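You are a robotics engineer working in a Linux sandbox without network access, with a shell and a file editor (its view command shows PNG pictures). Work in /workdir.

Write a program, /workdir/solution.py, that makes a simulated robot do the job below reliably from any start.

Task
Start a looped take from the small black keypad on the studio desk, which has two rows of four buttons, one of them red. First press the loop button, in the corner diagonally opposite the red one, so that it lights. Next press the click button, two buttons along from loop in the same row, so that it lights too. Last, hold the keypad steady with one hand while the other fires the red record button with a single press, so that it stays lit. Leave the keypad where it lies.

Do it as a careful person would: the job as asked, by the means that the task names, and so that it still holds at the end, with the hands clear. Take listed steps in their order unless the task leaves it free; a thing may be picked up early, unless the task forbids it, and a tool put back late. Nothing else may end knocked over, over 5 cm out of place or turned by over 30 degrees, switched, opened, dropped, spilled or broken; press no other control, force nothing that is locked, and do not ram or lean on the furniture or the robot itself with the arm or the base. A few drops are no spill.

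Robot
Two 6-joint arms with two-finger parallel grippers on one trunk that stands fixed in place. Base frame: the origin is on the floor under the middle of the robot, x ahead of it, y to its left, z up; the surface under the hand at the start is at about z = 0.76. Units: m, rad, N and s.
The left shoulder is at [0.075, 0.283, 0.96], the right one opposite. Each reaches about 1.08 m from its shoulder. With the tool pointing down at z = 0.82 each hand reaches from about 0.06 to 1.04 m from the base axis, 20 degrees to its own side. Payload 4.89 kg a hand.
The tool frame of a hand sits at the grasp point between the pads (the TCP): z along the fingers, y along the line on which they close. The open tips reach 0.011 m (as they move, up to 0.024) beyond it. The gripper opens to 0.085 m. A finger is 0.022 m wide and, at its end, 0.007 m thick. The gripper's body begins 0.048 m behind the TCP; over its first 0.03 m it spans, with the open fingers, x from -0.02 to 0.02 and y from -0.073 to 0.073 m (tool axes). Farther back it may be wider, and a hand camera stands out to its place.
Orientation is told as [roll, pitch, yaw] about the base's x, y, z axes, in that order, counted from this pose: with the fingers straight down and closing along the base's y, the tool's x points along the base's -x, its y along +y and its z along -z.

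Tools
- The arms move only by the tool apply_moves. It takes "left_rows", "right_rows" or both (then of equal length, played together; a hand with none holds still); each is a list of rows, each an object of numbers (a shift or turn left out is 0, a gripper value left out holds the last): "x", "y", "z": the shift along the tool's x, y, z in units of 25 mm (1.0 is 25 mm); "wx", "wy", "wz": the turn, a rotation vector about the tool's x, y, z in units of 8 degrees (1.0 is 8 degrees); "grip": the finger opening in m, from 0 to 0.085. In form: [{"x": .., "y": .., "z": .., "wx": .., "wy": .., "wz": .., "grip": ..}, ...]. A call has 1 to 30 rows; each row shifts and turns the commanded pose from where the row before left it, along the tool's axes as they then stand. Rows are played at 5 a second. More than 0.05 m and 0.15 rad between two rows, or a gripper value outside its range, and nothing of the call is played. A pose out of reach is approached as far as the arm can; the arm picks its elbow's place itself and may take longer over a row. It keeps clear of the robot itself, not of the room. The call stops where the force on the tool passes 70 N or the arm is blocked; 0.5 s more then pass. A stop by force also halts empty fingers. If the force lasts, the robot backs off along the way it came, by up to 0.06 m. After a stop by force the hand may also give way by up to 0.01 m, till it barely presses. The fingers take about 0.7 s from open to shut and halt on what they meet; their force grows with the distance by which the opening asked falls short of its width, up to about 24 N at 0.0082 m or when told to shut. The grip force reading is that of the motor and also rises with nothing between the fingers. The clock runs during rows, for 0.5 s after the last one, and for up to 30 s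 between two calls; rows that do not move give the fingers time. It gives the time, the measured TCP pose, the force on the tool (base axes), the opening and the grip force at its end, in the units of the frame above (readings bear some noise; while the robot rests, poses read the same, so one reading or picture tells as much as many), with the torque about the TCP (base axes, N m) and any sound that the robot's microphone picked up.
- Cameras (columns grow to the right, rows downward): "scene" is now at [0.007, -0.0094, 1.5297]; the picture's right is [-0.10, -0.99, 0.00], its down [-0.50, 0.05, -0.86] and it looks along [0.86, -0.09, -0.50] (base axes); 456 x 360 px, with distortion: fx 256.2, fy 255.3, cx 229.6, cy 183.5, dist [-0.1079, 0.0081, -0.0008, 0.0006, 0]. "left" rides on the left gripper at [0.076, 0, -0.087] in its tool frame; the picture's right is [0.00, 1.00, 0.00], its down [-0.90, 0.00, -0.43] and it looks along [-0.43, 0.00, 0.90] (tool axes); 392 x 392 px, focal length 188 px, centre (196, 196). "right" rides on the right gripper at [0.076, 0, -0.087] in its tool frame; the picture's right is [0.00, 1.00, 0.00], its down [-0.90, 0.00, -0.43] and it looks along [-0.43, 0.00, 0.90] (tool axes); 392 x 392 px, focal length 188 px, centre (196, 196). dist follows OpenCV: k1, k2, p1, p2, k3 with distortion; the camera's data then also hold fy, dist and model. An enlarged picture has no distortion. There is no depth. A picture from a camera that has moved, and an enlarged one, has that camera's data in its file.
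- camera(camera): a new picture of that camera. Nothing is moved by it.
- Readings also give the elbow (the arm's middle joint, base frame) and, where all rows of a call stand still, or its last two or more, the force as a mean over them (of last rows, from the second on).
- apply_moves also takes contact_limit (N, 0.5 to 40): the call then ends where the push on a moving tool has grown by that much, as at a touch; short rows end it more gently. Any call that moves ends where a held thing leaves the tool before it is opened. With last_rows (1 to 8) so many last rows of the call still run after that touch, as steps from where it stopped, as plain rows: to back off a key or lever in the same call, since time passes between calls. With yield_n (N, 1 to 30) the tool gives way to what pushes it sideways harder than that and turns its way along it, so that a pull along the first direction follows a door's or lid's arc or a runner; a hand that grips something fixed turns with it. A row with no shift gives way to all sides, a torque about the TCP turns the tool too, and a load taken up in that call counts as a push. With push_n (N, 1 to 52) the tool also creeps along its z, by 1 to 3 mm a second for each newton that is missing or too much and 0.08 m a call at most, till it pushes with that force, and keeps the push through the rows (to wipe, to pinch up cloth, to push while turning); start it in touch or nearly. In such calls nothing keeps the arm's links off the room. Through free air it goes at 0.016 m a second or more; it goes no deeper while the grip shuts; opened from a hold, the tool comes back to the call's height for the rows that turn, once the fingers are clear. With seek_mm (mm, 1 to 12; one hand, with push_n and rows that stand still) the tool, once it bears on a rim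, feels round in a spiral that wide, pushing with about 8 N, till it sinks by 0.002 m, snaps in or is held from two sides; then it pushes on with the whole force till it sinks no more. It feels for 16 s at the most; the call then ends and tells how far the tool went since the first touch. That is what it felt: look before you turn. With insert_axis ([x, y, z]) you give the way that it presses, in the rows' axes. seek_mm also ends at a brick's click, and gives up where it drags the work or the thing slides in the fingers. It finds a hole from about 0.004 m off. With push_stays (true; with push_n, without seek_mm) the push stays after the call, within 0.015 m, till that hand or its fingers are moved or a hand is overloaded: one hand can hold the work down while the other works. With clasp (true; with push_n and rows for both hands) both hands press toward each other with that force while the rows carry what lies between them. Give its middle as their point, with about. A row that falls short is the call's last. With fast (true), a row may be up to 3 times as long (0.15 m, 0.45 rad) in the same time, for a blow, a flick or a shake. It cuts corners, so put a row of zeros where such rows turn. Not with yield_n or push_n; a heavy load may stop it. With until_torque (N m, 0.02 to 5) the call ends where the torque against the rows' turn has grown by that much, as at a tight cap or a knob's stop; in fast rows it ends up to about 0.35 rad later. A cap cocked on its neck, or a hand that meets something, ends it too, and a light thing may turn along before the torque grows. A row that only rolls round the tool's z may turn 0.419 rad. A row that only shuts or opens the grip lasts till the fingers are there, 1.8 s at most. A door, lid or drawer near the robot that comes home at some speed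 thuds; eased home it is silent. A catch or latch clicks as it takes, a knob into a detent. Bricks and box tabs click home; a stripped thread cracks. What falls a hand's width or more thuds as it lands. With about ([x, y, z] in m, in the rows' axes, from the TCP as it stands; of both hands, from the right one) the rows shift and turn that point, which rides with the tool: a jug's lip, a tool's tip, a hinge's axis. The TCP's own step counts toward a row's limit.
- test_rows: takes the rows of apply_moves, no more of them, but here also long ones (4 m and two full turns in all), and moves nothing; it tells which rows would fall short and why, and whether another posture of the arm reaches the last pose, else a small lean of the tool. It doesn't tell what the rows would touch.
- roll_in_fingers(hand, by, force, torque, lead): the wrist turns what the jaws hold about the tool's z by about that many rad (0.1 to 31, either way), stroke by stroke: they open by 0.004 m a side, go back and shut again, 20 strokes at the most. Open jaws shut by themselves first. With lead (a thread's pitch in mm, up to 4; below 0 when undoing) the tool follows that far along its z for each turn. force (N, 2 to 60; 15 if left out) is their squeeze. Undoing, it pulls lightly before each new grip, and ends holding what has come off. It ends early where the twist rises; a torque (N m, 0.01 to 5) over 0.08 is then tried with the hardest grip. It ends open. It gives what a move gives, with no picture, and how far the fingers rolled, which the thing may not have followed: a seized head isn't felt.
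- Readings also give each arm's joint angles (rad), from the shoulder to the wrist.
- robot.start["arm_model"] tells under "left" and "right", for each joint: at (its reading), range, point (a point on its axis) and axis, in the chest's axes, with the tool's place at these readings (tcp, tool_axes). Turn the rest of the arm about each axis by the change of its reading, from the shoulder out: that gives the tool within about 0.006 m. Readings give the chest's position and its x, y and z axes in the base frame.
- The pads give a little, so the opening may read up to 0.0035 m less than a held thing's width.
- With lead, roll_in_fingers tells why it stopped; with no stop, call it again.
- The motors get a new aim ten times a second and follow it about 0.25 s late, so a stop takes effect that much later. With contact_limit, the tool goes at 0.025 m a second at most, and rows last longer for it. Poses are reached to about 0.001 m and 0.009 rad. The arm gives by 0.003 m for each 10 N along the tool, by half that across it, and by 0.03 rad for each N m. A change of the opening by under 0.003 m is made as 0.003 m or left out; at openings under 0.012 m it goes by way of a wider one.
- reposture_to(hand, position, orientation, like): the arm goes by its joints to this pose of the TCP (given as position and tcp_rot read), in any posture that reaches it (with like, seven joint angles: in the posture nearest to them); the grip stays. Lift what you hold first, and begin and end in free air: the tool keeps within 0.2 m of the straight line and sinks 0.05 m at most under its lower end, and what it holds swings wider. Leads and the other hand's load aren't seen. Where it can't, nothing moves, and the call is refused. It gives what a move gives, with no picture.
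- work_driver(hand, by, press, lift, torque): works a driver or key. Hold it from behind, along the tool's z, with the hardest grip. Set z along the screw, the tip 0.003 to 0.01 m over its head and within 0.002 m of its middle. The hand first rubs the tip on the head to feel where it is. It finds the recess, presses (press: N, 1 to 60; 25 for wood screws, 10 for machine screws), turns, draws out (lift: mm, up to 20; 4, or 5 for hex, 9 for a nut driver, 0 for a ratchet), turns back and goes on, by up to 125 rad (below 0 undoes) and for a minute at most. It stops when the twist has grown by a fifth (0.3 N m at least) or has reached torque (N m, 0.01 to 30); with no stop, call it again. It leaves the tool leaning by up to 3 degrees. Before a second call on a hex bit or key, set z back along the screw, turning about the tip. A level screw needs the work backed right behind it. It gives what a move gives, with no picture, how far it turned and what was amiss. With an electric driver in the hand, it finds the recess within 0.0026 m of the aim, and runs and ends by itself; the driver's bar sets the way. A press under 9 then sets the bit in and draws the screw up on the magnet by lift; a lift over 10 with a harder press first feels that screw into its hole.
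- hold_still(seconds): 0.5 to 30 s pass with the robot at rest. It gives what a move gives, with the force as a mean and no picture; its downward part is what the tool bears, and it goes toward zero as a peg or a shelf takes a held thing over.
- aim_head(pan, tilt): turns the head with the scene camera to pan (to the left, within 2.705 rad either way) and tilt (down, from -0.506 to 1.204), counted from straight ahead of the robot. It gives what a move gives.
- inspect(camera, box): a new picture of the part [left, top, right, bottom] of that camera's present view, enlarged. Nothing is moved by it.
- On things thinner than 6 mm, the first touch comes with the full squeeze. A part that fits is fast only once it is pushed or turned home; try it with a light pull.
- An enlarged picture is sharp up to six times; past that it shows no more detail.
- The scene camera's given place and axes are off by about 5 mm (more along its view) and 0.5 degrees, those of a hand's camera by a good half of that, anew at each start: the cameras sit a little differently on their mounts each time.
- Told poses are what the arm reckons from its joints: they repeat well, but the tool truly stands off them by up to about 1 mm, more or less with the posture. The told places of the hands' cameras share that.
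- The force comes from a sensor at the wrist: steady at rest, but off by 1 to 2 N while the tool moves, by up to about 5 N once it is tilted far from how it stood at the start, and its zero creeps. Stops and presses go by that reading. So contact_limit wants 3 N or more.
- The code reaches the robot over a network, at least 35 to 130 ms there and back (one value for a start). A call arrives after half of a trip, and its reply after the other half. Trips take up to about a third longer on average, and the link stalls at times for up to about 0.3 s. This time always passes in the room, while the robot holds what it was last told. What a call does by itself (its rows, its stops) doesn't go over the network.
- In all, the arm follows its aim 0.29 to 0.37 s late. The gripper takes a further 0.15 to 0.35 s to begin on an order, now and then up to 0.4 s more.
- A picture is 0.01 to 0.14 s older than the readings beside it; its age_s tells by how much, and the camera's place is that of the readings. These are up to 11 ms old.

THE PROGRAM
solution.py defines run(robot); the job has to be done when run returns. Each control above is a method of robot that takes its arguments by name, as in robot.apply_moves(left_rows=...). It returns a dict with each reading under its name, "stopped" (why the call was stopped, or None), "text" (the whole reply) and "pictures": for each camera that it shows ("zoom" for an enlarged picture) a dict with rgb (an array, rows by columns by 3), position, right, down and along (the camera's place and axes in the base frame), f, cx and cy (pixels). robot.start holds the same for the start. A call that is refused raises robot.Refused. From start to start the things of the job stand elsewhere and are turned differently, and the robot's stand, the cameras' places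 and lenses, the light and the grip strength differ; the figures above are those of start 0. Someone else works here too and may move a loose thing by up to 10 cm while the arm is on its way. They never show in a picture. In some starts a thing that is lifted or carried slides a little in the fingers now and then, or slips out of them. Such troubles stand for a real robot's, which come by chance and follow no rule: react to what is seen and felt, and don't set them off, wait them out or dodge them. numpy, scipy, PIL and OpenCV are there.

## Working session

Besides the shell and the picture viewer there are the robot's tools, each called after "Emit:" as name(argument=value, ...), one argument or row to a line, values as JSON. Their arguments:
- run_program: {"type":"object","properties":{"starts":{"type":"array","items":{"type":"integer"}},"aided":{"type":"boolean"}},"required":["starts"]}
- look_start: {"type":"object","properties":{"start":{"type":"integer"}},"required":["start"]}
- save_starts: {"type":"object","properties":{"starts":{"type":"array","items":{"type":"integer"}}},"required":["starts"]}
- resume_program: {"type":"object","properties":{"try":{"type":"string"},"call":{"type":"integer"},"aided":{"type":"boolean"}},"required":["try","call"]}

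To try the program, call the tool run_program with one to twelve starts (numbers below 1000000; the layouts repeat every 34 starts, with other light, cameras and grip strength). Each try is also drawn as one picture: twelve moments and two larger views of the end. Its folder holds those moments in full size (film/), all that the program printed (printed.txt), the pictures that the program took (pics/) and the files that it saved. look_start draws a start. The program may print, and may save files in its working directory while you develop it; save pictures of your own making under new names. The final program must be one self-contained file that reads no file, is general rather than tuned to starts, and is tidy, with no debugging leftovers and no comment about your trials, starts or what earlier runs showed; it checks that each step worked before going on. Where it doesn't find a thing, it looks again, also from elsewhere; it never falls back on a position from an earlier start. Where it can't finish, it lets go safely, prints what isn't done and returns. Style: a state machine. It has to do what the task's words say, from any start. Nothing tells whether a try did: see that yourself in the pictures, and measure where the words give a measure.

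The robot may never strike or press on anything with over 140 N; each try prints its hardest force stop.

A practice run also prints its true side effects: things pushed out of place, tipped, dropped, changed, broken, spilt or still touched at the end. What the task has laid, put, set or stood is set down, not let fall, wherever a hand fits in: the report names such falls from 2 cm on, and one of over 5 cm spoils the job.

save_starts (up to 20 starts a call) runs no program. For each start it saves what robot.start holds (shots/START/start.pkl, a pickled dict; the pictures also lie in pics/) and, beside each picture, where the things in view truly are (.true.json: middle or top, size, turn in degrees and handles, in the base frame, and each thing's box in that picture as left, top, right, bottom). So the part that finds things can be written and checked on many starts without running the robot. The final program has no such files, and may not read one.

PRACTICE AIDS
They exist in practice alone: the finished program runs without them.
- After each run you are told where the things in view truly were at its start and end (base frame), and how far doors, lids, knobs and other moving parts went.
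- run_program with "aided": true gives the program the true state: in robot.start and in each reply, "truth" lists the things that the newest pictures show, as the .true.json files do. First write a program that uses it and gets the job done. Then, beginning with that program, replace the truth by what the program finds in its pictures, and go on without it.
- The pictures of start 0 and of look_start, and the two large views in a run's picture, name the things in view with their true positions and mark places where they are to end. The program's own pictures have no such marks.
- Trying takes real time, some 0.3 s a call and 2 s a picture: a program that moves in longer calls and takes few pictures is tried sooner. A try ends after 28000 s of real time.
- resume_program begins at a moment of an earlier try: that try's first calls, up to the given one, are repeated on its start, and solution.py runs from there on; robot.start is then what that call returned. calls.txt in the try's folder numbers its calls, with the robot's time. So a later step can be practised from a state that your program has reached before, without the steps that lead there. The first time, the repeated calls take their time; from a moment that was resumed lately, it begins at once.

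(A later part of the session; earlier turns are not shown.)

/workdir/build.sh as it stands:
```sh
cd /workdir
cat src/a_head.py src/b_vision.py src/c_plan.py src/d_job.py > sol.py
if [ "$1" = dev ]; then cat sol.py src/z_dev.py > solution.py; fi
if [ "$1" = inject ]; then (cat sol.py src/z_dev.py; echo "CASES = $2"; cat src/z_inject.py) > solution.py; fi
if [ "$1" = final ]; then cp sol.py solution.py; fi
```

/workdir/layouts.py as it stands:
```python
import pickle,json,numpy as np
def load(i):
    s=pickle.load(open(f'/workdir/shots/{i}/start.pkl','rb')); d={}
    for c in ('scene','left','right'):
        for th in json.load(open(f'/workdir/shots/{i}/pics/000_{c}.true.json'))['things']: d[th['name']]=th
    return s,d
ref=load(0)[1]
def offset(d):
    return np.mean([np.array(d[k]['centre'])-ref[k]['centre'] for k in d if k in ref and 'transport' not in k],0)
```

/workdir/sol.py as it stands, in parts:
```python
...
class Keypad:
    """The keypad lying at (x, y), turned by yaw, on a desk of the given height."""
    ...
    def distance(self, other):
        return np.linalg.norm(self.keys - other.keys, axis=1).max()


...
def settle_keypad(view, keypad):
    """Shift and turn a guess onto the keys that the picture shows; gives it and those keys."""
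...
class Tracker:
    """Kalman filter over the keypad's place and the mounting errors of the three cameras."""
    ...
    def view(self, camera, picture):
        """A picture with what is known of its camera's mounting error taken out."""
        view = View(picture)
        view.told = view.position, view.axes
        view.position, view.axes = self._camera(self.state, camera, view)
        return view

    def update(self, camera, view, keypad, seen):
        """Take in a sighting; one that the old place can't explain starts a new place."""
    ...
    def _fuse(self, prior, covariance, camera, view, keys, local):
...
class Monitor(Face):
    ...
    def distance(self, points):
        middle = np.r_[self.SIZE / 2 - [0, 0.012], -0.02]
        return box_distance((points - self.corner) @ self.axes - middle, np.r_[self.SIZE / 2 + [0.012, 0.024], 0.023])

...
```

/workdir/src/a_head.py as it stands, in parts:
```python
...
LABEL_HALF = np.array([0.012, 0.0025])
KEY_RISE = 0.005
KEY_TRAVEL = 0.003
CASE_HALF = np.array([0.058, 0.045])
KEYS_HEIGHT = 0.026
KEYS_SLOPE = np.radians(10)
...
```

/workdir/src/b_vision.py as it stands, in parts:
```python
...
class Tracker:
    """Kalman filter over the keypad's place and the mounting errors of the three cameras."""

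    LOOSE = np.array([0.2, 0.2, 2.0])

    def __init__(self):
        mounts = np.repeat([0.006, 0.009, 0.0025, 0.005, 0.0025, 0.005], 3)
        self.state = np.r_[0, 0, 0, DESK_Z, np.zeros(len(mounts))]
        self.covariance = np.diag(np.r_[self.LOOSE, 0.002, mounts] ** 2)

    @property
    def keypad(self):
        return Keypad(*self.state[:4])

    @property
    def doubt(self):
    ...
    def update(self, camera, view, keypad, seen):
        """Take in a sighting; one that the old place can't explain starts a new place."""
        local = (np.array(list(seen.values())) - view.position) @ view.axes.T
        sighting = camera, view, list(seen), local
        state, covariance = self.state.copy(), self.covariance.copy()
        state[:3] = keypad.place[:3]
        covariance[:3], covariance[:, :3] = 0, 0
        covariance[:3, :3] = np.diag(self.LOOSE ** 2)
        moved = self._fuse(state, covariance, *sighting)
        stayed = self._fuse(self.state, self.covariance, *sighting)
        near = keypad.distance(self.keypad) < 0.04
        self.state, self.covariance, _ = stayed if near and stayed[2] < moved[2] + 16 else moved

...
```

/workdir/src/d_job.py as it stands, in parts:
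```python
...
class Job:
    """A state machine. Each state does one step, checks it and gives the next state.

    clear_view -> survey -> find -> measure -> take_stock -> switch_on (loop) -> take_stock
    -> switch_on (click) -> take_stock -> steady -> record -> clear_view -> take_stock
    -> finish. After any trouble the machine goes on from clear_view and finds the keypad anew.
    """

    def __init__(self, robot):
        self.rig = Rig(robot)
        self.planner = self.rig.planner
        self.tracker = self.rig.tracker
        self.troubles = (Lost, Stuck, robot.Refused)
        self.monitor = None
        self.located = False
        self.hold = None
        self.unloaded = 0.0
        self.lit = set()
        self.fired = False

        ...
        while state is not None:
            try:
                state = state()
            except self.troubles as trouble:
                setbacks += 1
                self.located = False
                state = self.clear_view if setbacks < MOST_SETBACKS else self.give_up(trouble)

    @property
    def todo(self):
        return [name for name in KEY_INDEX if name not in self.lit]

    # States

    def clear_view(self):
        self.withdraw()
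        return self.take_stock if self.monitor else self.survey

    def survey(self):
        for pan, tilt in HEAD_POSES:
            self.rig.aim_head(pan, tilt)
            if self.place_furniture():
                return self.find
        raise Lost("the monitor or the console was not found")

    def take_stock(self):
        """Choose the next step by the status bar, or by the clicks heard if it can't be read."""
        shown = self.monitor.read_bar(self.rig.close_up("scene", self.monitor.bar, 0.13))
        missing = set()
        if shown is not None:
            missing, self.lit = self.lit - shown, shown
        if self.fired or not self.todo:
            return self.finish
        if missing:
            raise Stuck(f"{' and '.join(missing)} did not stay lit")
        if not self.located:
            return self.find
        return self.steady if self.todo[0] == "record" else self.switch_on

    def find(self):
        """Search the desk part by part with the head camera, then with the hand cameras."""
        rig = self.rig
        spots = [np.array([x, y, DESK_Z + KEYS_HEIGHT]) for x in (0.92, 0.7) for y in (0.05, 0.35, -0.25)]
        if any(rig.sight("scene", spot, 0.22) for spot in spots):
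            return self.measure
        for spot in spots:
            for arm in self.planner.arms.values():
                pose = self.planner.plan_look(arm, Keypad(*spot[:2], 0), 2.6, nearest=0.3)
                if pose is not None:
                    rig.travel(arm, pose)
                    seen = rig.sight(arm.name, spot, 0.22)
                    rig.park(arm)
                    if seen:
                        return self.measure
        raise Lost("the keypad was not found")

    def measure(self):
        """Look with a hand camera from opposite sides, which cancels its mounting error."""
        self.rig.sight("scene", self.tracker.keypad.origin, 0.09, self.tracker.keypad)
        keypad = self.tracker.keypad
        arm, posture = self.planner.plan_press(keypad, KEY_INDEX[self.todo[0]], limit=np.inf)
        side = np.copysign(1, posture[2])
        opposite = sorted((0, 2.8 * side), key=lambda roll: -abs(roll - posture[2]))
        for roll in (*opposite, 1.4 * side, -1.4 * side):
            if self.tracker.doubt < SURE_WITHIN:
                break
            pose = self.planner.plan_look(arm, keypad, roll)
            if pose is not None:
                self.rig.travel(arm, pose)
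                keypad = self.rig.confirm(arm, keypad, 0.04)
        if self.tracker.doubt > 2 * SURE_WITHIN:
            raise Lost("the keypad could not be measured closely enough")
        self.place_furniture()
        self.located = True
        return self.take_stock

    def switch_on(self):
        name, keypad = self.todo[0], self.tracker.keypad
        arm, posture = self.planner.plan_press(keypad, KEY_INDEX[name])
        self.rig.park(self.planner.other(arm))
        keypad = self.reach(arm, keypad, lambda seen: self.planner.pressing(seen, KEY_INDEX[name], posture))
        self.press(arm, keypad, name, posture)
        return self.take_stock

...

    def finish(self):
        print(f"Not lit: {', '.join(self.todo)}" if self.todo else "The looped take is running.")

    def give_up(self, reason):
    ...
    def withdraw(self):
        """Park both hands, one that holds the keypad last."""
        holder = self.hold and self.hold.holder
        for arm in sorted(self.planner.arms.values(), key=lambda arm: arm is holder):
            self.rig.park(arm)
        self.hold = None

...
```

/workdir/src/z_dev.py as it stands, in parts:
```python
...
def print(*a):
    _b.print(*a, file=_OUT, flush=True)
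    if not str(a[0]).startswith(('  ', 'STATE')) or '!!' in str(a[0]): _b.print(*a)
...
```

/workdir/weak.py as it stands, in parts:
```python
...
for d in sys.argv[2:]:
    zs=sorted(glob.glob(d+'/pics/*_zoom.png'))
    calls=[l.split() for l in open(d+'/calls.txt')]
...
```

```bash
cd /workdir; grep -n -E 'sight|plan_hold|18rows|20rows.*click|!!|furniture' runs/016_start342/dev.txt | cut -c1-215 | head -70; python3 - <<'E'
import pickle,numpy as np
np.set_printoptions(precision=4,suppress=True,linewidth=200)
L=pickle.load(open('/workdir/runs/016_start342/log.pkl','rb'))
for a,b in zip(L,L[1:]):
    if a[0]!='play' and a[1]=='apply_moves' and a[2].get('contact_limit')==4:
        print(a[0],'contact z',round(b[2][2]+0.01,4),'stop z',round(b[3][2],4),'diff mm',round(1000*(b[3][2]-b[2][2]-0.01),1),'desk',round(b[4][3],4))
E
```

```text
6:  furniture [('Monitor', array([0.9982, 0.8418, 0.818 ]), array([ 0.0182, -0.9998,  0.    ])), ('Console', array([ 0.9743, -0.1026,  0.806 ]), array([-0.2957, -0.9553, -0.    ]))]
8:  5 sight scene 01234567 [ 0.9692 -0.0206  4.5267  0.7603] doubt 0.0121 ERR [ 3.2 -2.6 -0.6]
10:  6 sight scene 01234567 [ 0.9675 -0.0206  4.5276  0.7603] doubt 0.0117 ERR [ 1.5 -2.6 -0.6]
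14:  9 sight left 01234567 [ 0.9689 -0.0216  4.5298  0.7584] doubt 0.0027 ERR [ 2.9 -3.6 -0.5]
17:  12 sight left 01234567 [ 0.9661 -0.0183  4.5301  0.7577] doubt 0.0009 ERR [ 0.1 -0.3 -0.4]
18:  furniture [('Monitor', array([0.9866, 0.8424, 0.818 ]), array([-0.0397, -0.9992,  0.    ])), ('Console', array([ 0.9545, -0.0967,  0.806 ]), array([-0.3009, -0.9537,  0.    ]))]
20:  !! shove ('switch_on', 1) [ 0.0038 -0.0012 -0.0277]
24:  16 sight left 01234567 [ 0.9663 -0.0181  4.5306  0.7576] doubt 0.0013 ERR [ 0.3 -0.1 -0.4]
26:  19 sight left 1234567 [ 0.9663 -0.018   4.5293  0.7578] doubt 0.0012 ERR [ 0.3 -0.  -0.5]
27:  20 t32.0 left 20rows [0.9492, 0.0221, 0.8216] F [0.4, -0.1, 0.2] [1.5, 0.0, 0.4]  click ['a touch in row 12; it went on from row 19']
30:  !! shove ('switch_on', 2) [0.004  0.0069 0.0083]
34:  25 sight left 01234567 [ 0.9662 -0.0186  4.531   0.7578] doubt 0.0012 ERR [ 0.2 -0.6 -0.4]
35:  !! switch_on Lost the keypad has moved
40:  28 sight scene 01234567 [ 0.9661 -0.0185  4.5312  0.7578] doubt 0.0012 ERR [ 0.1 -0.5 -0.4]
42:  29 sight scene 01234567 [ 0.9661 -0.0185  4.531   0.7578] doubt 0.0012 ERR [ 0.1 -0.5 -0.4]
44:  furniture [('Monitor', array([0.9865, 0.8421, 0.818 ]), array([-0.04  , -0.9992, -0.    ])), ('Console', array([ 0.9548, -0.0969,  0.806 ]), array([-0.2994, -0.9541,  0.    ]))]
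49:  33 sight left 01234567 [ 0.9662 -0.0184  4.531   0.7579] doubt 0.0011 ERR [ 0.2 -0.4 -0.4]
51:  36 sight left 0134567 [ 0.9661 -0.0184  4.5316  0.7579] doubt 0.0010 ERR [ 0.1 -0.4 -0.4]
52:  37 t60.1 left 20rows [0.9416, -0.0258, 0.8214] F [1.0, -0.6, 0.6] [0.0, 1.0, 0.7]  click ['a touch in row 11; it went on from row 19']
55:  !! shove ('steady', 1) [ 0.0039 -0.0031  0.0117]
58:  plan_hold left [-0.0499 -0.037 ] [-0.4919  0.9422 -3.063 ] [-0.2327  0.6332 -0.7226] 6.6s
61:  44 sight left 01234567 [ 0.9708 -0.0217  4.5422  0.7558] doubt 0.0008 ERR [ 3.8 -3.7  0.2]
63:  47 sight left 01234567 [ 0.971  -0.0216  4.5409  0.7554] doubt 0.0008 ERR [ 4.  -3.6  0.2]
64:  48 t86.5 left 18rows [0.9324, 0.039, 0.7994] F [2.4, -0.8, 2.0] [0.0, 0.5, 1.1] stopped in row 6 (left hand): the force on the tool changed by as much as was asked; the c  
65:  !! steady Lost the holding hand did not come down on the case
72:  53 sight scene 01234567 [ 0.9709 -0.0214  4.5403  0.7555] doubt 0.0008 ERR [ 3.9 -3.4  0.1]
74:  54 sight scene 01234567 [ 0.9709 -0.0213  4.5397  0.7555] doubt 0.0008 ERR [ 3.9 -3.3  0.1]
76:  furniture [('Monitor', array([0.9851, 0.8405, 0.818 ]), array([-0.0429, -0.9991, -0.    ])), ('Console', array([ 0.954 , -0.0969,  0.806 ]), array([-0.2987, -0.9544,  0.    ]))]
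79:  plan_hold left [-0.0505 -0.0375] [-0.4724  0.9382 -3.0681] [-0.0426  0.7319 -1.0375] 7.8s
82:  59 sight left 01234567 [ 0.971  -0.0213  4.5388  0.7553] doubt 0.0008 ERR [ 4.  -3.3  0.1]
84:  62 sight left 01234567 [ 0.971  -0.0212  4.5383  0.7552] doubt 0.0007 ERR [ 4.  -3.2  0. ]
85:  63 t118.6 left 18rows [0.9323, 0.0402, 0.7993] F [1.9, -0.7, 2.1] [0.4, 0.2, 0.1] stopped in row 6 (left hand): the force on the tool changed by as much as was asked; the c  
86:  !! steady Lost the holding hand did not come down on the case
93:  68 sight scene 01234567 [ 0.971  -0.0211  4.538   0.7552] doubt 0.0007 ERR [ 4.  -3.1  0. ]
95:  69 sight scene 01234567 [ 0.9709 -0.0211  4.5377  0.7552] doubt 0.0007 ERR [ 3.9 -3.1 -0. ]
97:  furniture [('Monitor', array([0.9866, 0.8409, 0.818 ]), array([-0.0464, -0.9989,  0.    ])), ('Console', array([ 0.9558, -0.0974,  0.806 ]), array([-0.3008, -0.9537,  0.    ]))]
100:  plan_hold left [-0.0314 -0.0358] [-1.1252  0.6717  0.2588] [-0.0104  0.7413 -1.0141] 9.0s
102:  73 sight left False [ 0.9709 -0.0211  4.5377  0.7552] doubt 0.0007 ERR [ 3.9 -3.1 -0. ]
103:  74 sight scene False [ 0.9709 -0.0211  4.5377  0.7552] doubt 0.0007 ERR [ 3.9 -3.1 -0. ]
104:  76 sight right 01234567 [ 0.9708 -0.0209  4.5348  0.7552] doubt 0.0007 ERR [ 3.8 -2.9 -0.2]
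106:  79 sight left False [ 0.9708 -0.0209  4.5348  0.7552] doubt 0.0007 ERR [ 3.8 -2.9 -0.2]
107:  80 sight scene 1234567 [ 0.9708 -0.0209  4.5346  0.7552] doubt 0.0007 ERR [ 3.8 -2.9 -0.2]
108:  81 t152.9 left 18rows [0.9365, 0.0212, 0.802] F [1.2, -0.6, 1.6] [0.5, 0.0, 1.0] stopped in row 6 (left hand): the force on the tool changed by as much as was asked; the c  
109:  !! steady Lost the holding hand did not come down on the case
115:  85 sight scene 01234567 [ 0.9708 -0.0209  4.5346  0.7552] doubt 0.0007 ERR [ 3.8 -2.9 -0.2]
117:  86 sight scene 01234567 [ 0.9708 -0.0209  4.5345  0.7552] doubt 0.0007 ERR [ 3.8 -2.9 -0.2]
119:  furniture [('Monitor', array([0.9863, 0.8398, 0.818 ]), array([-0.0443, -0.999 ,  0.    ])), ('Console', array([ 0.9546, -0.0972,  0.806 ]), array([-0.2994, -0.9541,  0.    ]))]
122:  plan_hold left [-0.0512 -0.0381] [-0.5305  0.9446 -3.0564] [-0.2717  0.6498 -0.8101] 9.2s
125:  91 sight left 01234567 [ 0.9708 -0.0209  4.5341  0.7552] doubt 0.0007 ERR [ 3.8 -2.9 -0.2]
127:  94 sight left 01234567 [ 0.9708 -0.0209  4.5337  0.7551] doubt 0.0007 ERR [ 3.8 -2.9 -0.2]
128:  95 t184.8 left 18rows [0.9323, 0.0418, 0.7991] F [2.0, -0.7, 2.2] [-0.4, 0.3, 0.9] stopped in row 6 (left hand): the force on the tool changed by as much as was asked; the c  
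129:  !! steady Lost the holding hand did not come down on the case
136:  100 sight scene 01234567 [ 0.9708 -0.0208  4.5336  0.7552] doubt 0.0007 ERR [ 3.8 -2.8 -0.2]
138:  101 sight scene 01234567 [ 0.9708 -0.0208  4.5336  0.7552] doubt 0.0007 ERR [ 3.8 -2.8 -0.2]
140:  furniture [('Monitor', array([0.9873, 0.8403, 0.818 ]), array([-0.0458, -0.999 ,  0.    ])), ('Console', array([ 0.954 , -0.0972,  0.806 ]), array([-0.2993, -0.9542,  0.    ]))]
143:  plan_hold left [-0.0506 -0.0375] [-0.5664  0.9384 -3.048 ] [-0.019   0.7076 -1.0267] 10.0s
146:  106 sight left 01234567 [ 0.9708 -0.0208  4.5332  0.7552] doubt 0.0007 ERR [ 3.8 -2.8 -0.3]
148:  109 sight left 01234567 [ 0.9707 -0.0208  4.5329  0.7551] doubt 0.0007 ERR [ 3.7 -2.8 -0.3]
149:  110 t220.5 left 18rows [0.9329, 0.0416, 0.7993] F [2.8, -0.4, 1.7] [0.0, 0.5, 0.9] stopped in row 6 (left hand): the force on the tool changed by as much as was asked; the c  
150:  !! steady Lost the holding hand did not come down on the case
157:  115 sight scene 01234567 [ 0.9707 -0.0208  4.5329  0.7551] doubt 0.0007 ERR [ 3.7 -2.8 -0.3]
159:  116 sight scene 01234567 [ 0.9707 -0.0208  4.5328  0.7551] doubt 0.0007 ERR [ 3.7 -2.8 -0.3]
161:  furniture [('Monitor', array([0.9876, 0.8397, 0.818 ]), array([-0.0464, -0.9989, -0.    ])), ('Console', array([ 0.9548, -0.0976,  0.806 ]), array([-0.302 , -0.9533,  0.    ]))]
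164:  plan_hold left [-0.0504 -0.0379] [-0.4802  0.6849  0.1036] [-0.167   0.5355 -1.4684] 9.3s
166:  120 sight left False [ 0.9707 -0.0208  4.5328  0.7551] doubt 0.0007 ERR [ 3.7 -2.8 -0.3]
167:  121 sight scene 01234567 [ 0.9707 -0.0208  4.5328  0.7552] doubt 0.0007 ERR [ 3.7 -2.8 -0.3]
169:  124 sight left False [ 0.9707 -0.0208  4.5328  0.7552] doubt 0.0007 ERR [ 3.7 -2.8 -0.3]
170:  125 sight scene False [ 0.9707 -0.0208  4.5328  0.7552] doubt 0.0007 ERR [ 3.7 -2.8 -0.3]
171:  127 sight right 01234567 [ 0.9707 -0.0208  4.5318  0.7552] doubt 0.0007 ERR [ 3.7 -2.8 -0.3]
172:  128 t255.4 left 18rows [0.9369, 0.0382, 0.8015] F [1.1, -0.5, 1.6] [0.0, 0.4, 0.8] stopped in row 6 (left hand): the force on the tool changed by as much as was asked; the c  
48 contact z 0.793 stop z 0.7994 diff mm 6.4 desk 0.7554
63 contact z 0.7928 stop z 0.7993 diff mm 6.5 desk 0.7552
81 contact z 0.7954 stop z 0.802 diff mm 6.6 desk 0.7552
95 contact z 0.7925 stop z 0.7991 diff mm 6.6 desk 0.7551
110 contact z 0.7927 stop z 0.7993 diff mm 6.6 desk 0.7551
128 contact z 0.7951 stop z 0.8015 diff mm 6.4 desk 0.7552
142 contact z 0.7929 stop z 0.7998 diff mm 6.9 desk 0.7551
```

```bash
cd /workdir; cat > t_touch.py <<'E'
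import pickle,numpy as np,sys
rows=[]
for d in sys.argv[1:]:
    L=pickle.load(open(d+'/log.pkl','rb')); keys=[]
    for a,b in zip(L,L[1:]):
        if a[0]!='play' and a[1]=='apply_moves' and a[2].get('contact_limit')==4:
            rows.append((1000*(b[3][2]-b[2][2]-0.01),1000*(b[4][3]-0.76)))
print(' '.join('%.1f/%.1f'%r for r in rows)); r=np.array(rows); print('diff',r[:,0].mean(),r[:,0].std(),r[:,0].min(),r[:,0].max(),'desk',r[:,1].mean(),r[:,1].std(),'sum',r.sum(1).mean(),r.sum(1).std(),r.sum(1).min(),r.sum(1).max())
E
python3 t_touch.py runs/011_* runs/012_* runs/013_* runs/014_*; python3 - <<'E'
import glob,json
z=set()
for f in glob.glob('/workdir/shots/*/pics/000_scene.true.json'):
    for t in json.load(open(f))['things']:
        if t['name']=='transport keypad': z.add((t['centre'][2],tuple(t['size'])))
print(z)
E
```

```text
1.5/-1.2 1.3/-1.2 1.0/-1.7 1.9/-1.1 1.8/-0.7 1.3/-1.3 1.2/-1.2 2.0/-1.9 1.4/-1.5 1.6/-0.7 1.6/-1.9 0.8/-0.2 1.3/-0.7 -0.3/-0.1 0.9/-0.2 1.2/-0.5 1.8/-1.0 0.7/-0.8 1.6/-1.2 2.3/-2.0 0.6/-1.3 1.5/-1.6 0.7/-0.8 1.9/-1.7 1.6/-0.9 0.3/-1.2 1.1/-0.8 0.3/-0.3 2.0/-1.2 0.8/-0.8 1.3/-1.2 -0.3/0.1 0.4/-0.9
diff 1.1874482595473335 0.63356340257964 -0.31679513636838874 2.34130140120282 desk -1.0234262591409231 0.5287229816069208 sum 0.1640220004064102 0.4867561638108773 -0.8834360154025191 1.0471463667175527
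{(0.774, (0.116, 0.09, 0.029))}
```

```bash
cd /workdir; cat weak.py | head -30; cat > t_cache.py <<'E'
import sys,glob,pickle,json,re,cv2
from sol import *
from layouts import load
def picture(f):
    c=json.load(open(f[:-4]+'.json')); c['rgb']=cv2.imread(f)[...,::-1]; return c
out={}
for d in sys.argv[1:]:
    L=[a for a in pickle.load(open(d+'/log.pkl','rb')) if a[0]!='play']
    ins=[a[0] for a in L if a[1]=='inspect']; Z=sorted(glob.glob(d+'/pics/*_zoom.png')); assert len(ins)==len(Z)
    tr=Tracker(); seq=[]; state=None
    k=load(int(d.split('start')[1])%34)[1]['transport keypad']; truth=np.r_[k['centre'][:2],np.radians(k['yaw'])]
    for l in open(d+'/dev.txt'):
        if l.startswith('STATE'): state=l.split()[1]
        m=re.match(r'\s+(\d+) sight (\w+) (\d+) \[(.*?)\]',l)
        if not m: continue
        v=tr.view(m[2],picture(Z[ins.index(int(m[1]))])); p=np.array(m[4].split(),float)
        kp,seen=settle_keypad(v,Keypad(*p))
        if not seen: continue
        local=(np.array(list(seen.values()))-v.position)@v.axes.T
        tr.update(m[2],v,kp,seen); seq.append((state,m[2],v.told,list(seen),local,kp.place))
    out[d]=(truth,seq); print(d,len(seq),np.round(1000*(tr.state[:2]-truth[:2]),1),flush=True)
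pickle.dump(out,open('/tmp/sightings.pkl','wb'))
E
OMP_NUM_THREADS=1 python3 t_cache.py runs/011_* runs/012_* runs/013_* | tr '\n' ';'
```

```text
import sys,glob,re,cv2,show,numpy as np
lim=int(sys.argv[1]); ims=[]
for d in sys.argv[2:]:
    zs=sorted(glob.glob(d+'/pics/*_zoom.png'))
    calls=[l.split() for l in open(d+'/calls.txt')]
    ins=[int(c[0]) for c in calls if c[3]=='inspect']
    for l in open(d+'/dev.txt'):
        m=re.match(r'\s+(\d+) sight (\w+) (\w+)',l)
        if m and (m[3]=='False' or len(m[3])<=lim):
            f=zs[ins.index(int(m[1]))]; im=show.br(cv2.resize(cv2.imread(f),(300,300)),0.6)
            cv2.putText(im,'%s %s %s %s'%(d[9:],f[-12:-9],m[2],m[3]),(2,14),0,0.45,(0,255,255),1); ims.append(im)
show.montage(ims[:15],5,'/tmp/a.png',1); print(len(ims))
runs/011_start103 12 [-0.5 -0.3];runs/011_start105 10 [0.3 1.2];runs/011_start106 12 [0.1 1.6];runs/011_start108 12 [ 0.2 -1. ];runs/011_start111 10 [0.  0.1];runs/011_start112 12 [ 0.8 -0.6];runs/011_start127 10 [-0.2 -0.4];runs/011_start138 12 [ 0.6 -0.7];runs/012_start209 12 [-0.7  0.9];runs/012_start212 12 [0.6 0.5];runs/012_start216 12 [0.7 0.4];runs/012_start218 10 [-0.2  1.5];runs/012_start219 9 [-0.2 -0.2];runs/012_start221 12 [-0.4 -0.5];runs/012_start222 10 [-0.5  1.1];runs/012_start223 12 [-1.  -0.3];runs/012_start224 10 [0.4 0.1];runs/013_start225 12 [0.5 0.1];runs/013_start226 11 [-1.6  0.6];runs/013_start227 10 [ 0.1 -1.7];runs/013_start228 12 [-0.9  0.6];runs/013_start230 11 [-0.2  0.2];runs/013_start231 12 [1.3 0.9];runs/013_start232 10 [1.1 1. ];runs/013_start233 12 [-0.1 -1.3];runs/013_start235 12 [-1.5 -0.5];runs/013_start236 12 [0.4 0.8];runs/013_start237 12 [0.1 0.1];
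```

```bash
cd /workdir; cat > t_filter.py <<'E'
import pickle,sys,types
import sol
from sol import *
D=pickle.load(open('/tmp/sightings.pkl','rb'))
def update(t,cam,told,keys,local,place,thr,creep):
    view=types.SimpleNamespace(told=told); s=cam,view,keys,local
    t.covariance[:3,:3]+=np.diag(np.array([1,1,15])*creep)**2
    state,cov=t.state.copy(),t.covariance.copy(); state[:3]=place[:3]; cov[:3],cov[:,:3]=0,0; cov[:3,:3]=np.diag(t.LOOSE**2)
    moved=t._fuse(state,cov,*s); stayed=t._fuse(t.state,t.covariance,*s)
    near=Keypad(*place).distance(t.keypad)<0.04
    ok=near and stayed[2]<moved[2]+thr
    t.state,t.covariance,_=stayed if ok else moved
    return stayed[2]-moved[2] if near else 0
def run(height,sd,thr,creep):
    sol.KEYS_HEIGHT=height; errs=[]; chis=[]; nudged=[]; desks=[]; rng=np.random.default_rng(0)
    for d,(truth,seq) in D.items():
        t=Tracker(); t.covariance[3,3]=sd**2; saved=[]
        for i,(st,*s) in enumerate(seq):
            if st in('switch_on','steady'): saved.append((i,t.state.copy(),t.covariance.copy()))
            c=update(t,*s,thr,creep if st not in ('find','measure') else 0)
            if i>1: chis.append(c)
            if st not in('find','measure'): errs.append(np.linalg.norm(t.state[:2]-truth[:2])); desks.append(t.state[3])
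        for i,x,P in saved[::2]:
            for r in (0.003,0.005,0.008):
                t=Tracker(); t.state,t.covariance=x.copy(),P.copy(); a=rng.uniform(0,7); t.state[:2]+=r*np.array([np.cos(a),np.sin(a)])
                for st,*s in seq[i:i+2]: update(t,*s,thr,creep)
                nudged.append(np.linalg.norm(t.state[:2]-truth[:2]))
    e=1000*np.array(errs); n=1000*np.array(nudged)
    print(height,sd,thr,creep,'err mean %.2f max %.2f'%(e.mean(),e.max()),'chi max',np.sort(chis)[-3:].round(1),'nudged mean %.2f p90 %.2f max %.2f'%(n.mean(),np.percentile(n,90),n.max()),'desk %.2f±%.2f'%(1000*(np.mean(desks)-0.76),1000*np.std(desks)),flush=True)
for a in eval(sys.argv[1]): run(*a)
E
export OMP_NUM_THREADS=1 OPENBLAS_NUM_THREADS=1
python3 t_filter.py "[(0.026,0.002,16,0),(0.025,0.001,16,0),(0.025,0.0005,16,0),(0.026,0.0005,16,0),(0.0255,0.0005,16,0)]" > /tmp/m0.txt & python3 t_filter.py "[(0.025,0.0005,9,0),(0.025,0.0005,6,0),(0.025,0.0005,9,0.0003),(0.025,0.0005,9,0.0006),(0.025,0.001,9,0.0003)]" > /tmp/m1.txt; wait; cat /tmp/m0.txt /tmp/m1.txt
```

```text
0.026 0.002 16 0 err mean 0.95 max 2.27 chi max [ 5.5  7.7 25.6] nudged mean 1.92 p90 3.41 max 7.94 desk -1.00±0.79
0.025 0.001 16 0 err mean 0.93 max 2.14 chi max [ 5.3  7.3 25.7] nudged mean 1.81 p90 3.36 max 8.31 desk -0.17±0.38
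0.025 0.0005 16 0 err mean 0.92 max 2.16 chi max [ 5.2  7.2 25.7] nudged mean 1.77 p90 3.31 max 8.49 desk -0.06±0.14
0.026 0.0005 16 0 err mean 0.96 max 2.47 chi max [ 5.5  7.9 25.2] nudged mean 1.80 p90 3.36 max 8.12 desk -0.19±0.18
0.0255 0.0005 16 0 err mean 0.92 max 2.31 chi max [ 5.3  7.6 25.4] nudged mean 1.76 p90 3.29 max 8.31 desk -0.12±0.15
0.025 0.0005 9 0 err mean 0.92 max 2.16 chi max [ 5.2  7.2 25.7] nudged mean 1.37 p90 2.58 max 8.10 desk -0.06±0.14
0.025 0.0005 6 0 err mean 0.97 max 5.51 chi max [ 7.2  7.7 25.7] nudged mean 1.23 p90 2.12 max 8.10 desk -0.06±0.15
0.025 0.0005 9 0.0003 err mean 0.93 max 2.15 chi max [ 5.3  6.8 13.5] nudged mean 1.46 p90 2.63 max 7.99 desk -0.06±0.14
0.025 0.0005 9 0.0006 err mean 0.96 max 2.29 chi max [5.2 5.2 6.7] nudged mean 1.36 p90 2.21 max 7.77 desk -0.06±0.14
0.025 0.001 9 0.0003 err mean 0.95 max 2.13 chi max [ 5.3  6.9 13.5] nudged mean 1.51 p90 2.64 max 7.96 desk -0.18±0.39
```

```bash
cd /workdir; python3 - <<'E'
def sub(p,*pairs):
    s=open(p).read()
    for a,b in pairs:
        assert s.count(a)==1,(p,a,s.count(a)); s=s.replace(a,b)
    open(p,'w').write(s)
sub('src/a_head.py',("KEY_RISE = 0.005","KEY_RISE = 0.004"),("KEYS_HEIGHT = 0.026","KEYS_HEIGHT = 0.025"))
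sub('src/b_vision.py',
("""    LOOSE = np.array([0.2, 0.2, 2.0])

    def __init__(self):
""","""    LOOSE = np.array([0.2, 0.2, 2.0])
    CREEP = np.array([0.0005, 0.0005, 0.007])

    def __init__(self):
"""),
("np.r_[self.LOOSE, 0.002, mounts]","np.r_[self.LOOSE, 0.0007, mounts]"),
("""        state, covariance = self.state.copy(), self.covariance.copy()
""","""        self.covariance[:3, :3] += np.diag(self.CREEP ** 2)
        state, covariance = self.state.copy(), self.covariance.copy()
"""),
("moved[2] + 16","moved[2] + 10"))
sub('src/d_job.py',
("""    -> finish. After any trouble the machine goes on from clear_view and finds the keypad anew.
""","""    -> finish. After any trouble the machine goes back to clear_view and measures all anew.
"""),
("        self.tracker = self.rig.tracker\n",""),
("        self.located = False\n        self.hold = None\n","        self.hold = None\n"),
("                self.located = False\n",""),
("        return self.take_stock if self.monitor else self.survey\n","        return self.take_stock if self.fired else self.survey\n"),
("""    def survey(self):
""","""    def survey(self):
        self.rig.tracker = Tracker()
"""),
("""        if not self.located:
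            return self.find
""",""),
("        self.located = True\n",""),
("""    def finish(self):
""","""    def finish(self):
        self.withdraw()
"""),
("""    @property
    def todo(self):""","""    @property
    def tracker(self):
        return self.rig.tracker

    @property
    def todo(self):"""))
# put take_stock after measure
s=open('src/d_job.py').read()
a=s.index("    def take_stock(self):"); b=s.index("    def find(self):"); c=s.index("    def switch_on(self):")
s=s[:a]+s[b:c]+s[a:b]+s[c:]
open('src/d_job.py','w').write(s)
E
sh build.sh; sed -n '/^class Job/,$p' src/d_job.py; cat t_vis.py
```

```text
class Job:
    """A state machine. Each state does one step, checks it and gives the next state.

    clear_view -> survey -> find -> measure -> take_stock -> switch_on (loop) -> take_stock
    -> switch_on (click) -> take_stock -> steady -> record -> clear_view -> take_stock
    -> finish. After any trouble the machine goes back to clear_view and measures all anew.
    """

    def __init__(self, robot):
        self.rig = Rig(robot)
        self.planner = self.rig.planner
        self.troubles = (Lost, Stuck, robot.Refused)
        self.monitor = None
        self.hold = None
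        self.unloaded = 0.0
        self.lit = set()
        self.fired = False

    def run(self):
        state, setbacks = self.clear_view, 0
        while state is not None:
            try:
                state = state()
            except self.troubles as trouble:
                setbacks += 1
                state = self.clear_view if setbacks < MOST_SETBACKS else self.give_up(trouble)

    @property
    def tracker(self):
        return self.rig.tracker

    @property
    def todo(self):
        return [name for name in KEY_INDEX if name not in self.lit]

    # States

    def clear_view(self):
        self.withdraw()
        return self.take_stock if self.fired else self.survey

    def survey(self):
        self.rig.tracker = Tracker()
        for pan, tilt in HEAD_POSES:
            self.rig.aim_head(pan, tilt)
            if self.place_furniture():
                return self.find
        raise Lost("the monitor or the console was not found")

    def find(self):
        """Search the desk part by part with the head camera, then with the hand cameras."""
        rig = self.rig
        spots = [np.array([x, y, DESK_Z + KEYS_HEIGHT]) for x in (0.92, 0.7) for y in (0.05, 0.35, -0.25)]
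        if any(rig.sight("scene", spot, 0.22) for spot in spots):
            return self.measure
        for spot in spots:
            for arm in self.planner.arms.values():
                pose = self.planner.plan_look(arm, Keypad(*spot[:2], 0), 2.6, nearest=0.3)
                if pose is not None:
                    rig.travel(arm, pose)
                    seen = rig.sight(arm.name, spot, 0.22)
                    rig.park(arm)
                    if seen:
                        return self.measure
        raise Lost("the keypad was not found")

    def measure(self):
        """Look with a hand camera from opposite sides, which cancels its mounting error."""
        self.rig.sight("scene", self.tracker.keypad.origin, 0.09, self.tracker.keypad)
        keypad = self.tracker.keypad
        arm, posture = self.planner.plan_press(keypad, KEY_INDEX[self.todo[0]], limit=np.inf)
        side = np.copysign(1, posture[2])
        opposite = sorted((0, 2.8 * side), key=lambda roll: -abs(roll - posture[2]))
        for roll in (*opposite, 1.4 * side, -1.4 * side):
            if self.tracker.doubt < SURE_WITHIN:
                break
            pose = self.planner.plan_look(arm, keypad, roll)
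            if pose is not None:
                self.rig.travel(arm, pose)
                keypad = self.rig.confirm(arm, keypad, 0.04)
        if self.tracker.doubt > 2 * SURE_WITHIN:
            raise Lost("the keypad could not be measured closely enough")
        self.place_furniture()
        return self.take_stock

    def take_stock(self):
        """Choose the next step by the status bar, or by the clicks heard if it can't be read."""
        shown = self.monitor.read_bar(self.rig.close_up("scene", self.monitor.bar, 0.13))
        missing = set()
        if shown is not None:
            missing, self.lit = self.lit - shown, shown
        if self.fired or not self.todo:
            return self.finish
        if missing:
            raise Stuck(f"{' and '.join(missing)} did not stay lit")
        return self.steady if self.todo[0] == "record" else self.switch_on

    def switch_on(self):
        name, keypad = self.todo[0], self.tracker.keypad
        arm, posture = self.planner.plan_press(keypad, KEY_INDEX[name])
        self.rig.park(self.planner.other(arm))
        keypad = self.reach(arm, keypad, lambda seen: self.planner.pressing(seen, KEY_INDEX[name], posture))
        self.press(arm, keypad, name, posture)
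        return self.take_stock

    def steady(self):
        rig, keypad = self.rig, self.tracker.keypad
        self.withdraw()
        hold = self.hold = self.planner.plan_hold(keypad)
        arm = hold.holder
        keypad = self.reach(arm, keypad, lambda seen: self.planner.holding(seen, hold.spot, hold.posture))
        contact = self.planner.holding(keypad, hold.spot, hold.posture)
        self.unloaded = rig.support(arm)
        descent = np.array([shifted(contact, height * UP) for height in DESCENT])
        if not rig.play(arm, descent, contact_limit=4)["stopped"] or abs(arm.pose[2] - contact[2]) > 0.004:
            raise Lost("the holding hand did not come down on the case")
        rig.bear_down(arm, HOLD_FORCE + self.unloaded)
        self.check_hold()
        return self.record

    def record(self):
        arm, posture = self.planner.other(self.hold.holder), self.hold.press_posture
        keypad = self.reach(arm, self.tracker.keypad, lambda seen: self.planner.pressing(seen, RED, posture), held=True)
        self.check_hold()
        self.press(arm, keypad, "record", posture)
        return self.clear_view

    def finish(self):
        self.withdraw()
        print(f"Not lit: {', '.join(self.todo)}" if self.todo else "The looped take is running.")

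    def give_up(self, reason):
        try:
            self.withdraw()
        except self.troubles as trouble:
            print(f"The hands are not parked: {trouble}")
        print(f"Not done: {', '.join(self.todo) or 'the last check'} ({reason})")

    # Steps that the states share

    def withdraw(self):
        """Park both hands, one that holds the keypad last."""
        holder = self.hold and self.hold.holder
        for arm in sorted(self.planner.arms.values(), key=lambda arm: arm is holder):
            self.rig.park(arm)
        self.hold = None

    def place_furniture(self):
        view = self.tracker.view("scene", self.rig.scene)
        monitor, console = Monitor.find(view), Console.find(view)
        if monitor and console:
            self.monitor, self.planner.furniture = monitor, [monitor, console]
        return bool(monitor and console)

    def reach(self, arm, keypad, contact, held=False):
        """Poise the fingers just over the pose that contact gives for the keypad, as last seen."""
        self.rig.travel(arm, hovering(contact(keypad)))
        keypad = self.rig.confirm(arm, keypad, 0.006, held)
        poised = shifted(contact(keypad), POISED_HEIGHT * keypad.normal)
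        self.rig.follow(arm, sweep([arm.pose, poised])[1:], contact_limit=5)
        return self.rig.confirm(arm, keypad, 0.003, held)

    def press(self, arm, keypad, name, posture):
        """Push a key down till it bottoms, and come off it in the same call."""
        bottom = self.planner.pressing(keypad, KEY_INDEX[name], posture)
        heights = np.r_[DESCENT, DESCENT[-1] + [0.006, 0.016]]
        stroke = np.array([shifted(bottom, height * keypad.normal) for height in heights])
        clicked = "click" in str(self.rig.play(arm, stroke, contact_limit=PRESS_FORCE, last_rows=2).get("heard"))
        if clicked:
            self.lit.add(name)
            self.fired = name == "record"
        self.rig.back_off(arm)
        if not clicked:
            raise Stuck(f"the {name} button did not click")

    def check_hold(self):
        if self.rig.support(self.hold.holder) - self.unloaded < HOLD_FORCE / 2:
            raise Lost("the holding hand does not bear on the keypad")


def run(robot):
    Job(robot).run()
import sys,glob,time
from sol import *
import geo
np.set_printoptions(precision=4,suppress=True,linewidth=200)
true=Keypad(0.928,0.036,np.radians(-17))
v=View(geo.cam('runs/007_start0/pics/015_zoom')); m=Monitor.find(v); print('monitor',m and (m.corner,m.axes[:,0],m.outline))
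v=View(geo.cam('runs/007_start0/pics/016_zoom')); c=Console.find(v); print('console',c and (c.corner,c.axes[:,0]))
for f in sorted(glob.glob('runs/00[3-7]_start0/pics/*.png')):
    p=geo.cam(f[:-4]); v=View(p)
    px=v.project(true.origin); H,W=v.rgb.shape[:2]
    if not(0<px[0]<W and 0<px[1]<H) or (true.origin-v.position)@v.axes[2]<0: continue
    t=time.time(); r=find_keypad(v,np.array([0.93,0.07]),0.22); t=time.time()-t
    dist=np.linalg.norm(true.origin-v.position)
    print(f,'f %.0f'%v.focal[0],'mm/px %.2f'%(1000*dist/v.focal[0]),r and (r[0].place[:3]-true.place[:3],sorted(r[1])),'%.1fs'%t)
```

```bash
cd /workdir; python3 - <<'E'
def sub(p,*pairs):
    s=open(p).read()
    for a,b in pairs:
        assert s.count(a)==1,(p,a,s.count(a)); s=s.replace(a,b)
    open(p,'w').write(s)
sub('src/d_job.py',
("        return self.take_stock if self.fired else self.survey\n","        return self.take_stock if self.over else self.survey\n"),
("""        if self.fired or not self.todo:
            return self.finish
""","""        if self.over:
            return self.finish if all(arm.is_parked for arm in self.planner.arms.values()) else self.clear_view
"""),
("""    def finish(self):
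        self.withdraw()
""","""    def finish(self):
"""),
("""    # States

""","""    @property
    def over(self):
        \"\"\"Nothing more is to be pressed: record gets a single press, whatever comes of it.\"\"\"
        return self.fired or not self.todo

    # States

"""))
E
sh build.sh inject "[{'nobar': 1, 'at': {('switch_on',1): 0.004, ('switch_on',2): 0.008, ('steady',1): 0.005}}]"; awk 'length>115{print FILENAME": "FNR": "length}' sol.py; python3 -m pyflakes sol.py; python3 -m pycodestyle --max-line-length=120 sol.py | head
```

```text
sol.py: 386: 118
sol.py: 709: 116
sol.py: 961: 120
python3.13: No module named pyflakes
python3.13: No module named pycodestyle
```

Emit:
run_program(
  starts=[342,365],
  aided=true,
)

```text
start 342: the program ran to its end; ended at 135 s after 69 calls; force stops 0; side effects: none; picture: runs/017_start342/film.png
truly, at the start (base frame, m): transport loop button middle [0.956, 0.023, 0.781], slid to -0.0 (shut 0.0, open 0.003); transport click button middle [0.947, -0.028, 0.781], slid to -0.0 (shut 0.0, open 0.003); transport keypad middle [0.966, -0.018, 0.774], turned -100.0 degrees; keyboard arrow right key middle [0.763, 0.315, 0.77], slid to -0.0 (shut 0.0, open 0.002); keyboard arrow down key middle [0.763, 0.339, 0.77], slid to -0.0 (shut 0.0, open 0.002); keyboard arrow left key middle [0.764, 0.363, 0.77], slid to -0.0 (shut 0.0, open 0.002); keyboard number pad 0 key middle [0.786, 0.29, 0.77], slid to -0.0 (shut 0.0, open 0.002); keyboard number pad point key middle [0.785, 0.266, 0.77], slid to -0.0 (shut 0.0, open 0.002); keyboard arrow up key middle [0.787, 0.338, 0.77], slid to -0.0 (shut 0.0, open 0.002); keyboard number pad plus key middle [0.785, 0.242, 0.77], slid to -0.0 (shut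 0.0, open 0.002); undo key middle [0.764, 0.411, 0.77], slid to -0.0 (shut 0.0, open 0.002); keyboard number pad 1 key middle [0.809, 0.29, 0.77], slid to -0.0 (shut 0.0, open 0.002); keyboard number pad 2 key middle [0.808, 0.266, 0.77], slid to -0.0 (shut 0.0, open 0.002); keyboard number pad 3 key middle [0.808, 0.242, 0.77], slid to -0.0 (shut 0.0, open 0.002); save key middle [0.811, 0.362, 0.77], slid to -0.0 (shut 0.0, open 0.002); keyboard star key middle [0.788, 0.41, 0.77], slid to -0.0 (shut 0.0, open 0.002)
truly, at the end (base frame, m): transport loop button middle [0.957, 0.023, 0.781], slid to -0.0 (shut 0.0, open 0.003); transport click button middle [0.947, -0.028, 0.781], slid to -0.0 (shut 0.0, open 0.003); transport keypad middle [0.967, -0.018, 0.774], turned -101.0 degrees; transport record button middle [0.977, -0.06, 0.787], slid to -0.0 (shut 0.0, open 0.003); undo key middle [0.764, 0.411, 0.77], slid to -0.0 (shut 0.0, open 0.002); save key middle [0.811, 0.362, 0.77], slid to -0.0 (shut 0.0, open 0.002); computer keyboard middle [0.812, 0.445, 0.764], turned -91.0 degrees; equaliser air knob middle [0.914, -0.387, 0.821], turned to 135.0 degrees (shut 0.0, open 270.0); computer mouse middle [0.755, 0.105, 0.773], turned -125.0 degrees; equaliser bite knob middle [0.931, -0.332, 0.821], turned to 135.0 degrees (shut 0.0, open 270.0); equaliser body knob middle [0.948, -0.276, 0.821], turned to 135.0 degrees (shut 0.0, open 270.0); compressor makeup knob middle [0.981, -0.435, 0.866], turned to 0.0 degrees (shut 0.0, open 270.0); compressor attack dial middle [0.999, -0.378, 0.866], turned to 0.0 degrees (shut 0.0, open 180.0); equaliser bass knob middle [0.965, -0.221, 0.821], turned to 135.0 degrees (shut 0.0, open 270.0); compressor ratio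 dial middle [1.016, -0.32, 0.866], turned to 0.0 degrees (shut 0.0, open 180.0)
truly, parts that move: transport loop button slides from 0 (shut) to 3 (open) mm: -0 at the start, -0 to -0 on the way, -0 at the end; transport click button slides from 0 (shut) to 3 (open) mm: -0 at the start, -0 to -0 on the way, -0 at the end; keyboard arrow right key slides from 0 (shut) to 2 (open) mm: -0 at the start, -0 to -0 on the way, -0 at the end; keyboard arrow down key slides from 0 (shut) to 2 (open) mm: -0 at the start, -0 to -0 on the way, -0 at the end; keyboard arrow left key slides from 0 (shut) to 2 (open) mm: -0 at the start, -0 to -0 on the way, -0 at the end; keyboard number pad 0 key slides from 0 (shut) to 2 (open) mm: -0 at the start, -0 to -0 on the way, -0 at the end; keyboard number pad point key slides from 0 (shut) to 2 (open) mm: -0 at the start, -0 to -0 on the way, -0 at the end; keyboard arrow up key slides from 0 (shut) to 2 (open) mm: -0 at the start, -0 to -0 on the way, -0 at the end
case {'nobar': 1, 'at': {('switch_on', 1): 0.004, ('switch_on', 2): 0.008, ('steady', 1): 0.005}}
  !! shove ('switch_on', 1) [ 0.0038 -0.0012 -0.0277]
  !! shove ('switch_on', 2) [0.004  0.0069 0.0083]
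  !! switch_on Lost the keypad has moved
  !! shove ('steady', 1) [ 0.0039 -0.0031  0.0117]
The looped take is running.

start 365: the program ran to its end; ended at 197 s after 88 calls; force stops 0; side effects: none; picture: runs/017_start365/film.png
truly, at the start (base frame, m): transport loop button middle [0.975, 0.068, 0.781], slid to -0.0 (shut 0.0, open 0.003); transport keypad middle [0.986, 0.027, 0.774], turned -99.0 degrees; transport record button middle [0.998, -0.014, 0.787], slid to -0.0 (shut 0.0, open 0.003); keyboard arrow right key middle [0.763, 0.365, 0.77], slid to -0.0 (shut 0.0, open 0.002); keyboard arrow down key middle [0.763, 0.389, 0.77], slid to -0.0 (shut 0.0, open 0.002); keyboard number pad point key middle [0.785, 0.316, 0.77], slid to -0.0 (shut 0.0, open 0.002); keyboard number pad plus key middle [0.785, 0.292, 0.77], slid to -0.0 (shut 0.0, open 0.002); keyboard number pad 0 key middle [0.786, 0.34, 0.77], slid to -0.0 (shut 0.0, open 0.002); keyboard arrow left key middle [0.764, 0.413, 0.77], slid to -0.0 (shut 0.0, open 0.002); keyboard arrow up key middle [0.787, 0.388, 0.77], slid to -0.0 (shut 0.0, open 0.002); keyboard number pad 2 key middle [0.809, 0.316, 0.77], slid to -0.0 (shut 0.0, open 0.002); keyboard number pad 3 key middle [0.808, 0.292, 0.77], slid to -0.0 (shut 0.0, open 0.002); keyboard number pad 1 key middle [0.809, 0.34, 0.77], slid to -0.0 (shut 0.0, open 0.002); computer mouse middle [0.755, 0.155, 0.773], turned -125.0 degrees; undo key middle [0.764, 0.461, 0.77], slid to -0.0 (shut 0.0, open 0.002); save key middle [0.811, 0.412, 0.77], slid to -0.0 (shut 0.0, open 0.002)
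truly, at the end (base frame, m): transport keypad middle [0.987, 0.027, 0.774], turned -99.0 degrees; computer keyboard middle [0.812, 0.495, 0.764], turned -91.0 degrees; computer mouse middle [0.755, 0.155, 0.773], turned -125.0 degrees; equaliser air knob middle [0.914, -0.338, 0.821], turned to 135.0 degrees (shut 0.0, open 270.0); equaliser bite knob middle [0.931, -0.282, 0.821], turned to 135.0 degrees (shut 0.0, open 270.0); equaliser body knob middle [0.948, -0.227, 0.821], turned to 135.0 degrees (shut 0.0, open 270.0)
truly, parts that move: transport loop button slides from 0 (shut) to 3 (open) mm: -0 at the start, -0 to -0 on the way, -0 at the end; transport record button slides from 0 (shut) to 3 (open) mm: -0 at the start, -0 to -0 on the way, -0 at the end; keyboard arrow right key slides from 0 (shut) to 2 (open) mm: -0 at the start, -0 to -0 on the way, -0 at the end; keyboard arrow down key slides from 0 (shut) to 2 (open) mm: -0 at the start, -0 to -0 on the way, -0 at the end; keyboard number pad point key slides from 0 (shut) to 2 (open) mm: -0 at the start, -0 to -0 on the way, -0 at the end; keyboard number pad plus key slides from 0 (shut) to 2 (open) mm: -0 at the start, -0 to -0 on the way, -0 at the end; keyboard number pad 0 key slides from 0 (shut) to 2 (open) mm: -0 at the start, -0 to -0 on the way, -0 at the end; keyboard arrow left key slides from 0 (shut) to 2 (open) mm: -0 at the start, -0 to -0 on the way, -0 at the end
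case {'nobar': 1, 'at': {('switch_on', 1): 0.004, ('switch_on', 2): 0.008, ('steady', 1): 0.005}}
  !! shove ('switch_on', 1) [0.0032 0.0025 0.0135]
  !! shove ('switch_on', 2) [0.008  0.0004 0.0258]
  !! switch_on Lost the keypad has moved
  !! shove ('steady', 1) [-0.0039 -0.0032  0.0134]
  !! steady Lost the keypad has moved
The looped take is running.
```

```bash
cd /workdir; sh build.sh inject "[{'deaf': 1, 'at': {('switch_on',1): None, ('steady',1): 0.015}}]"
```

```text
(no output)
```

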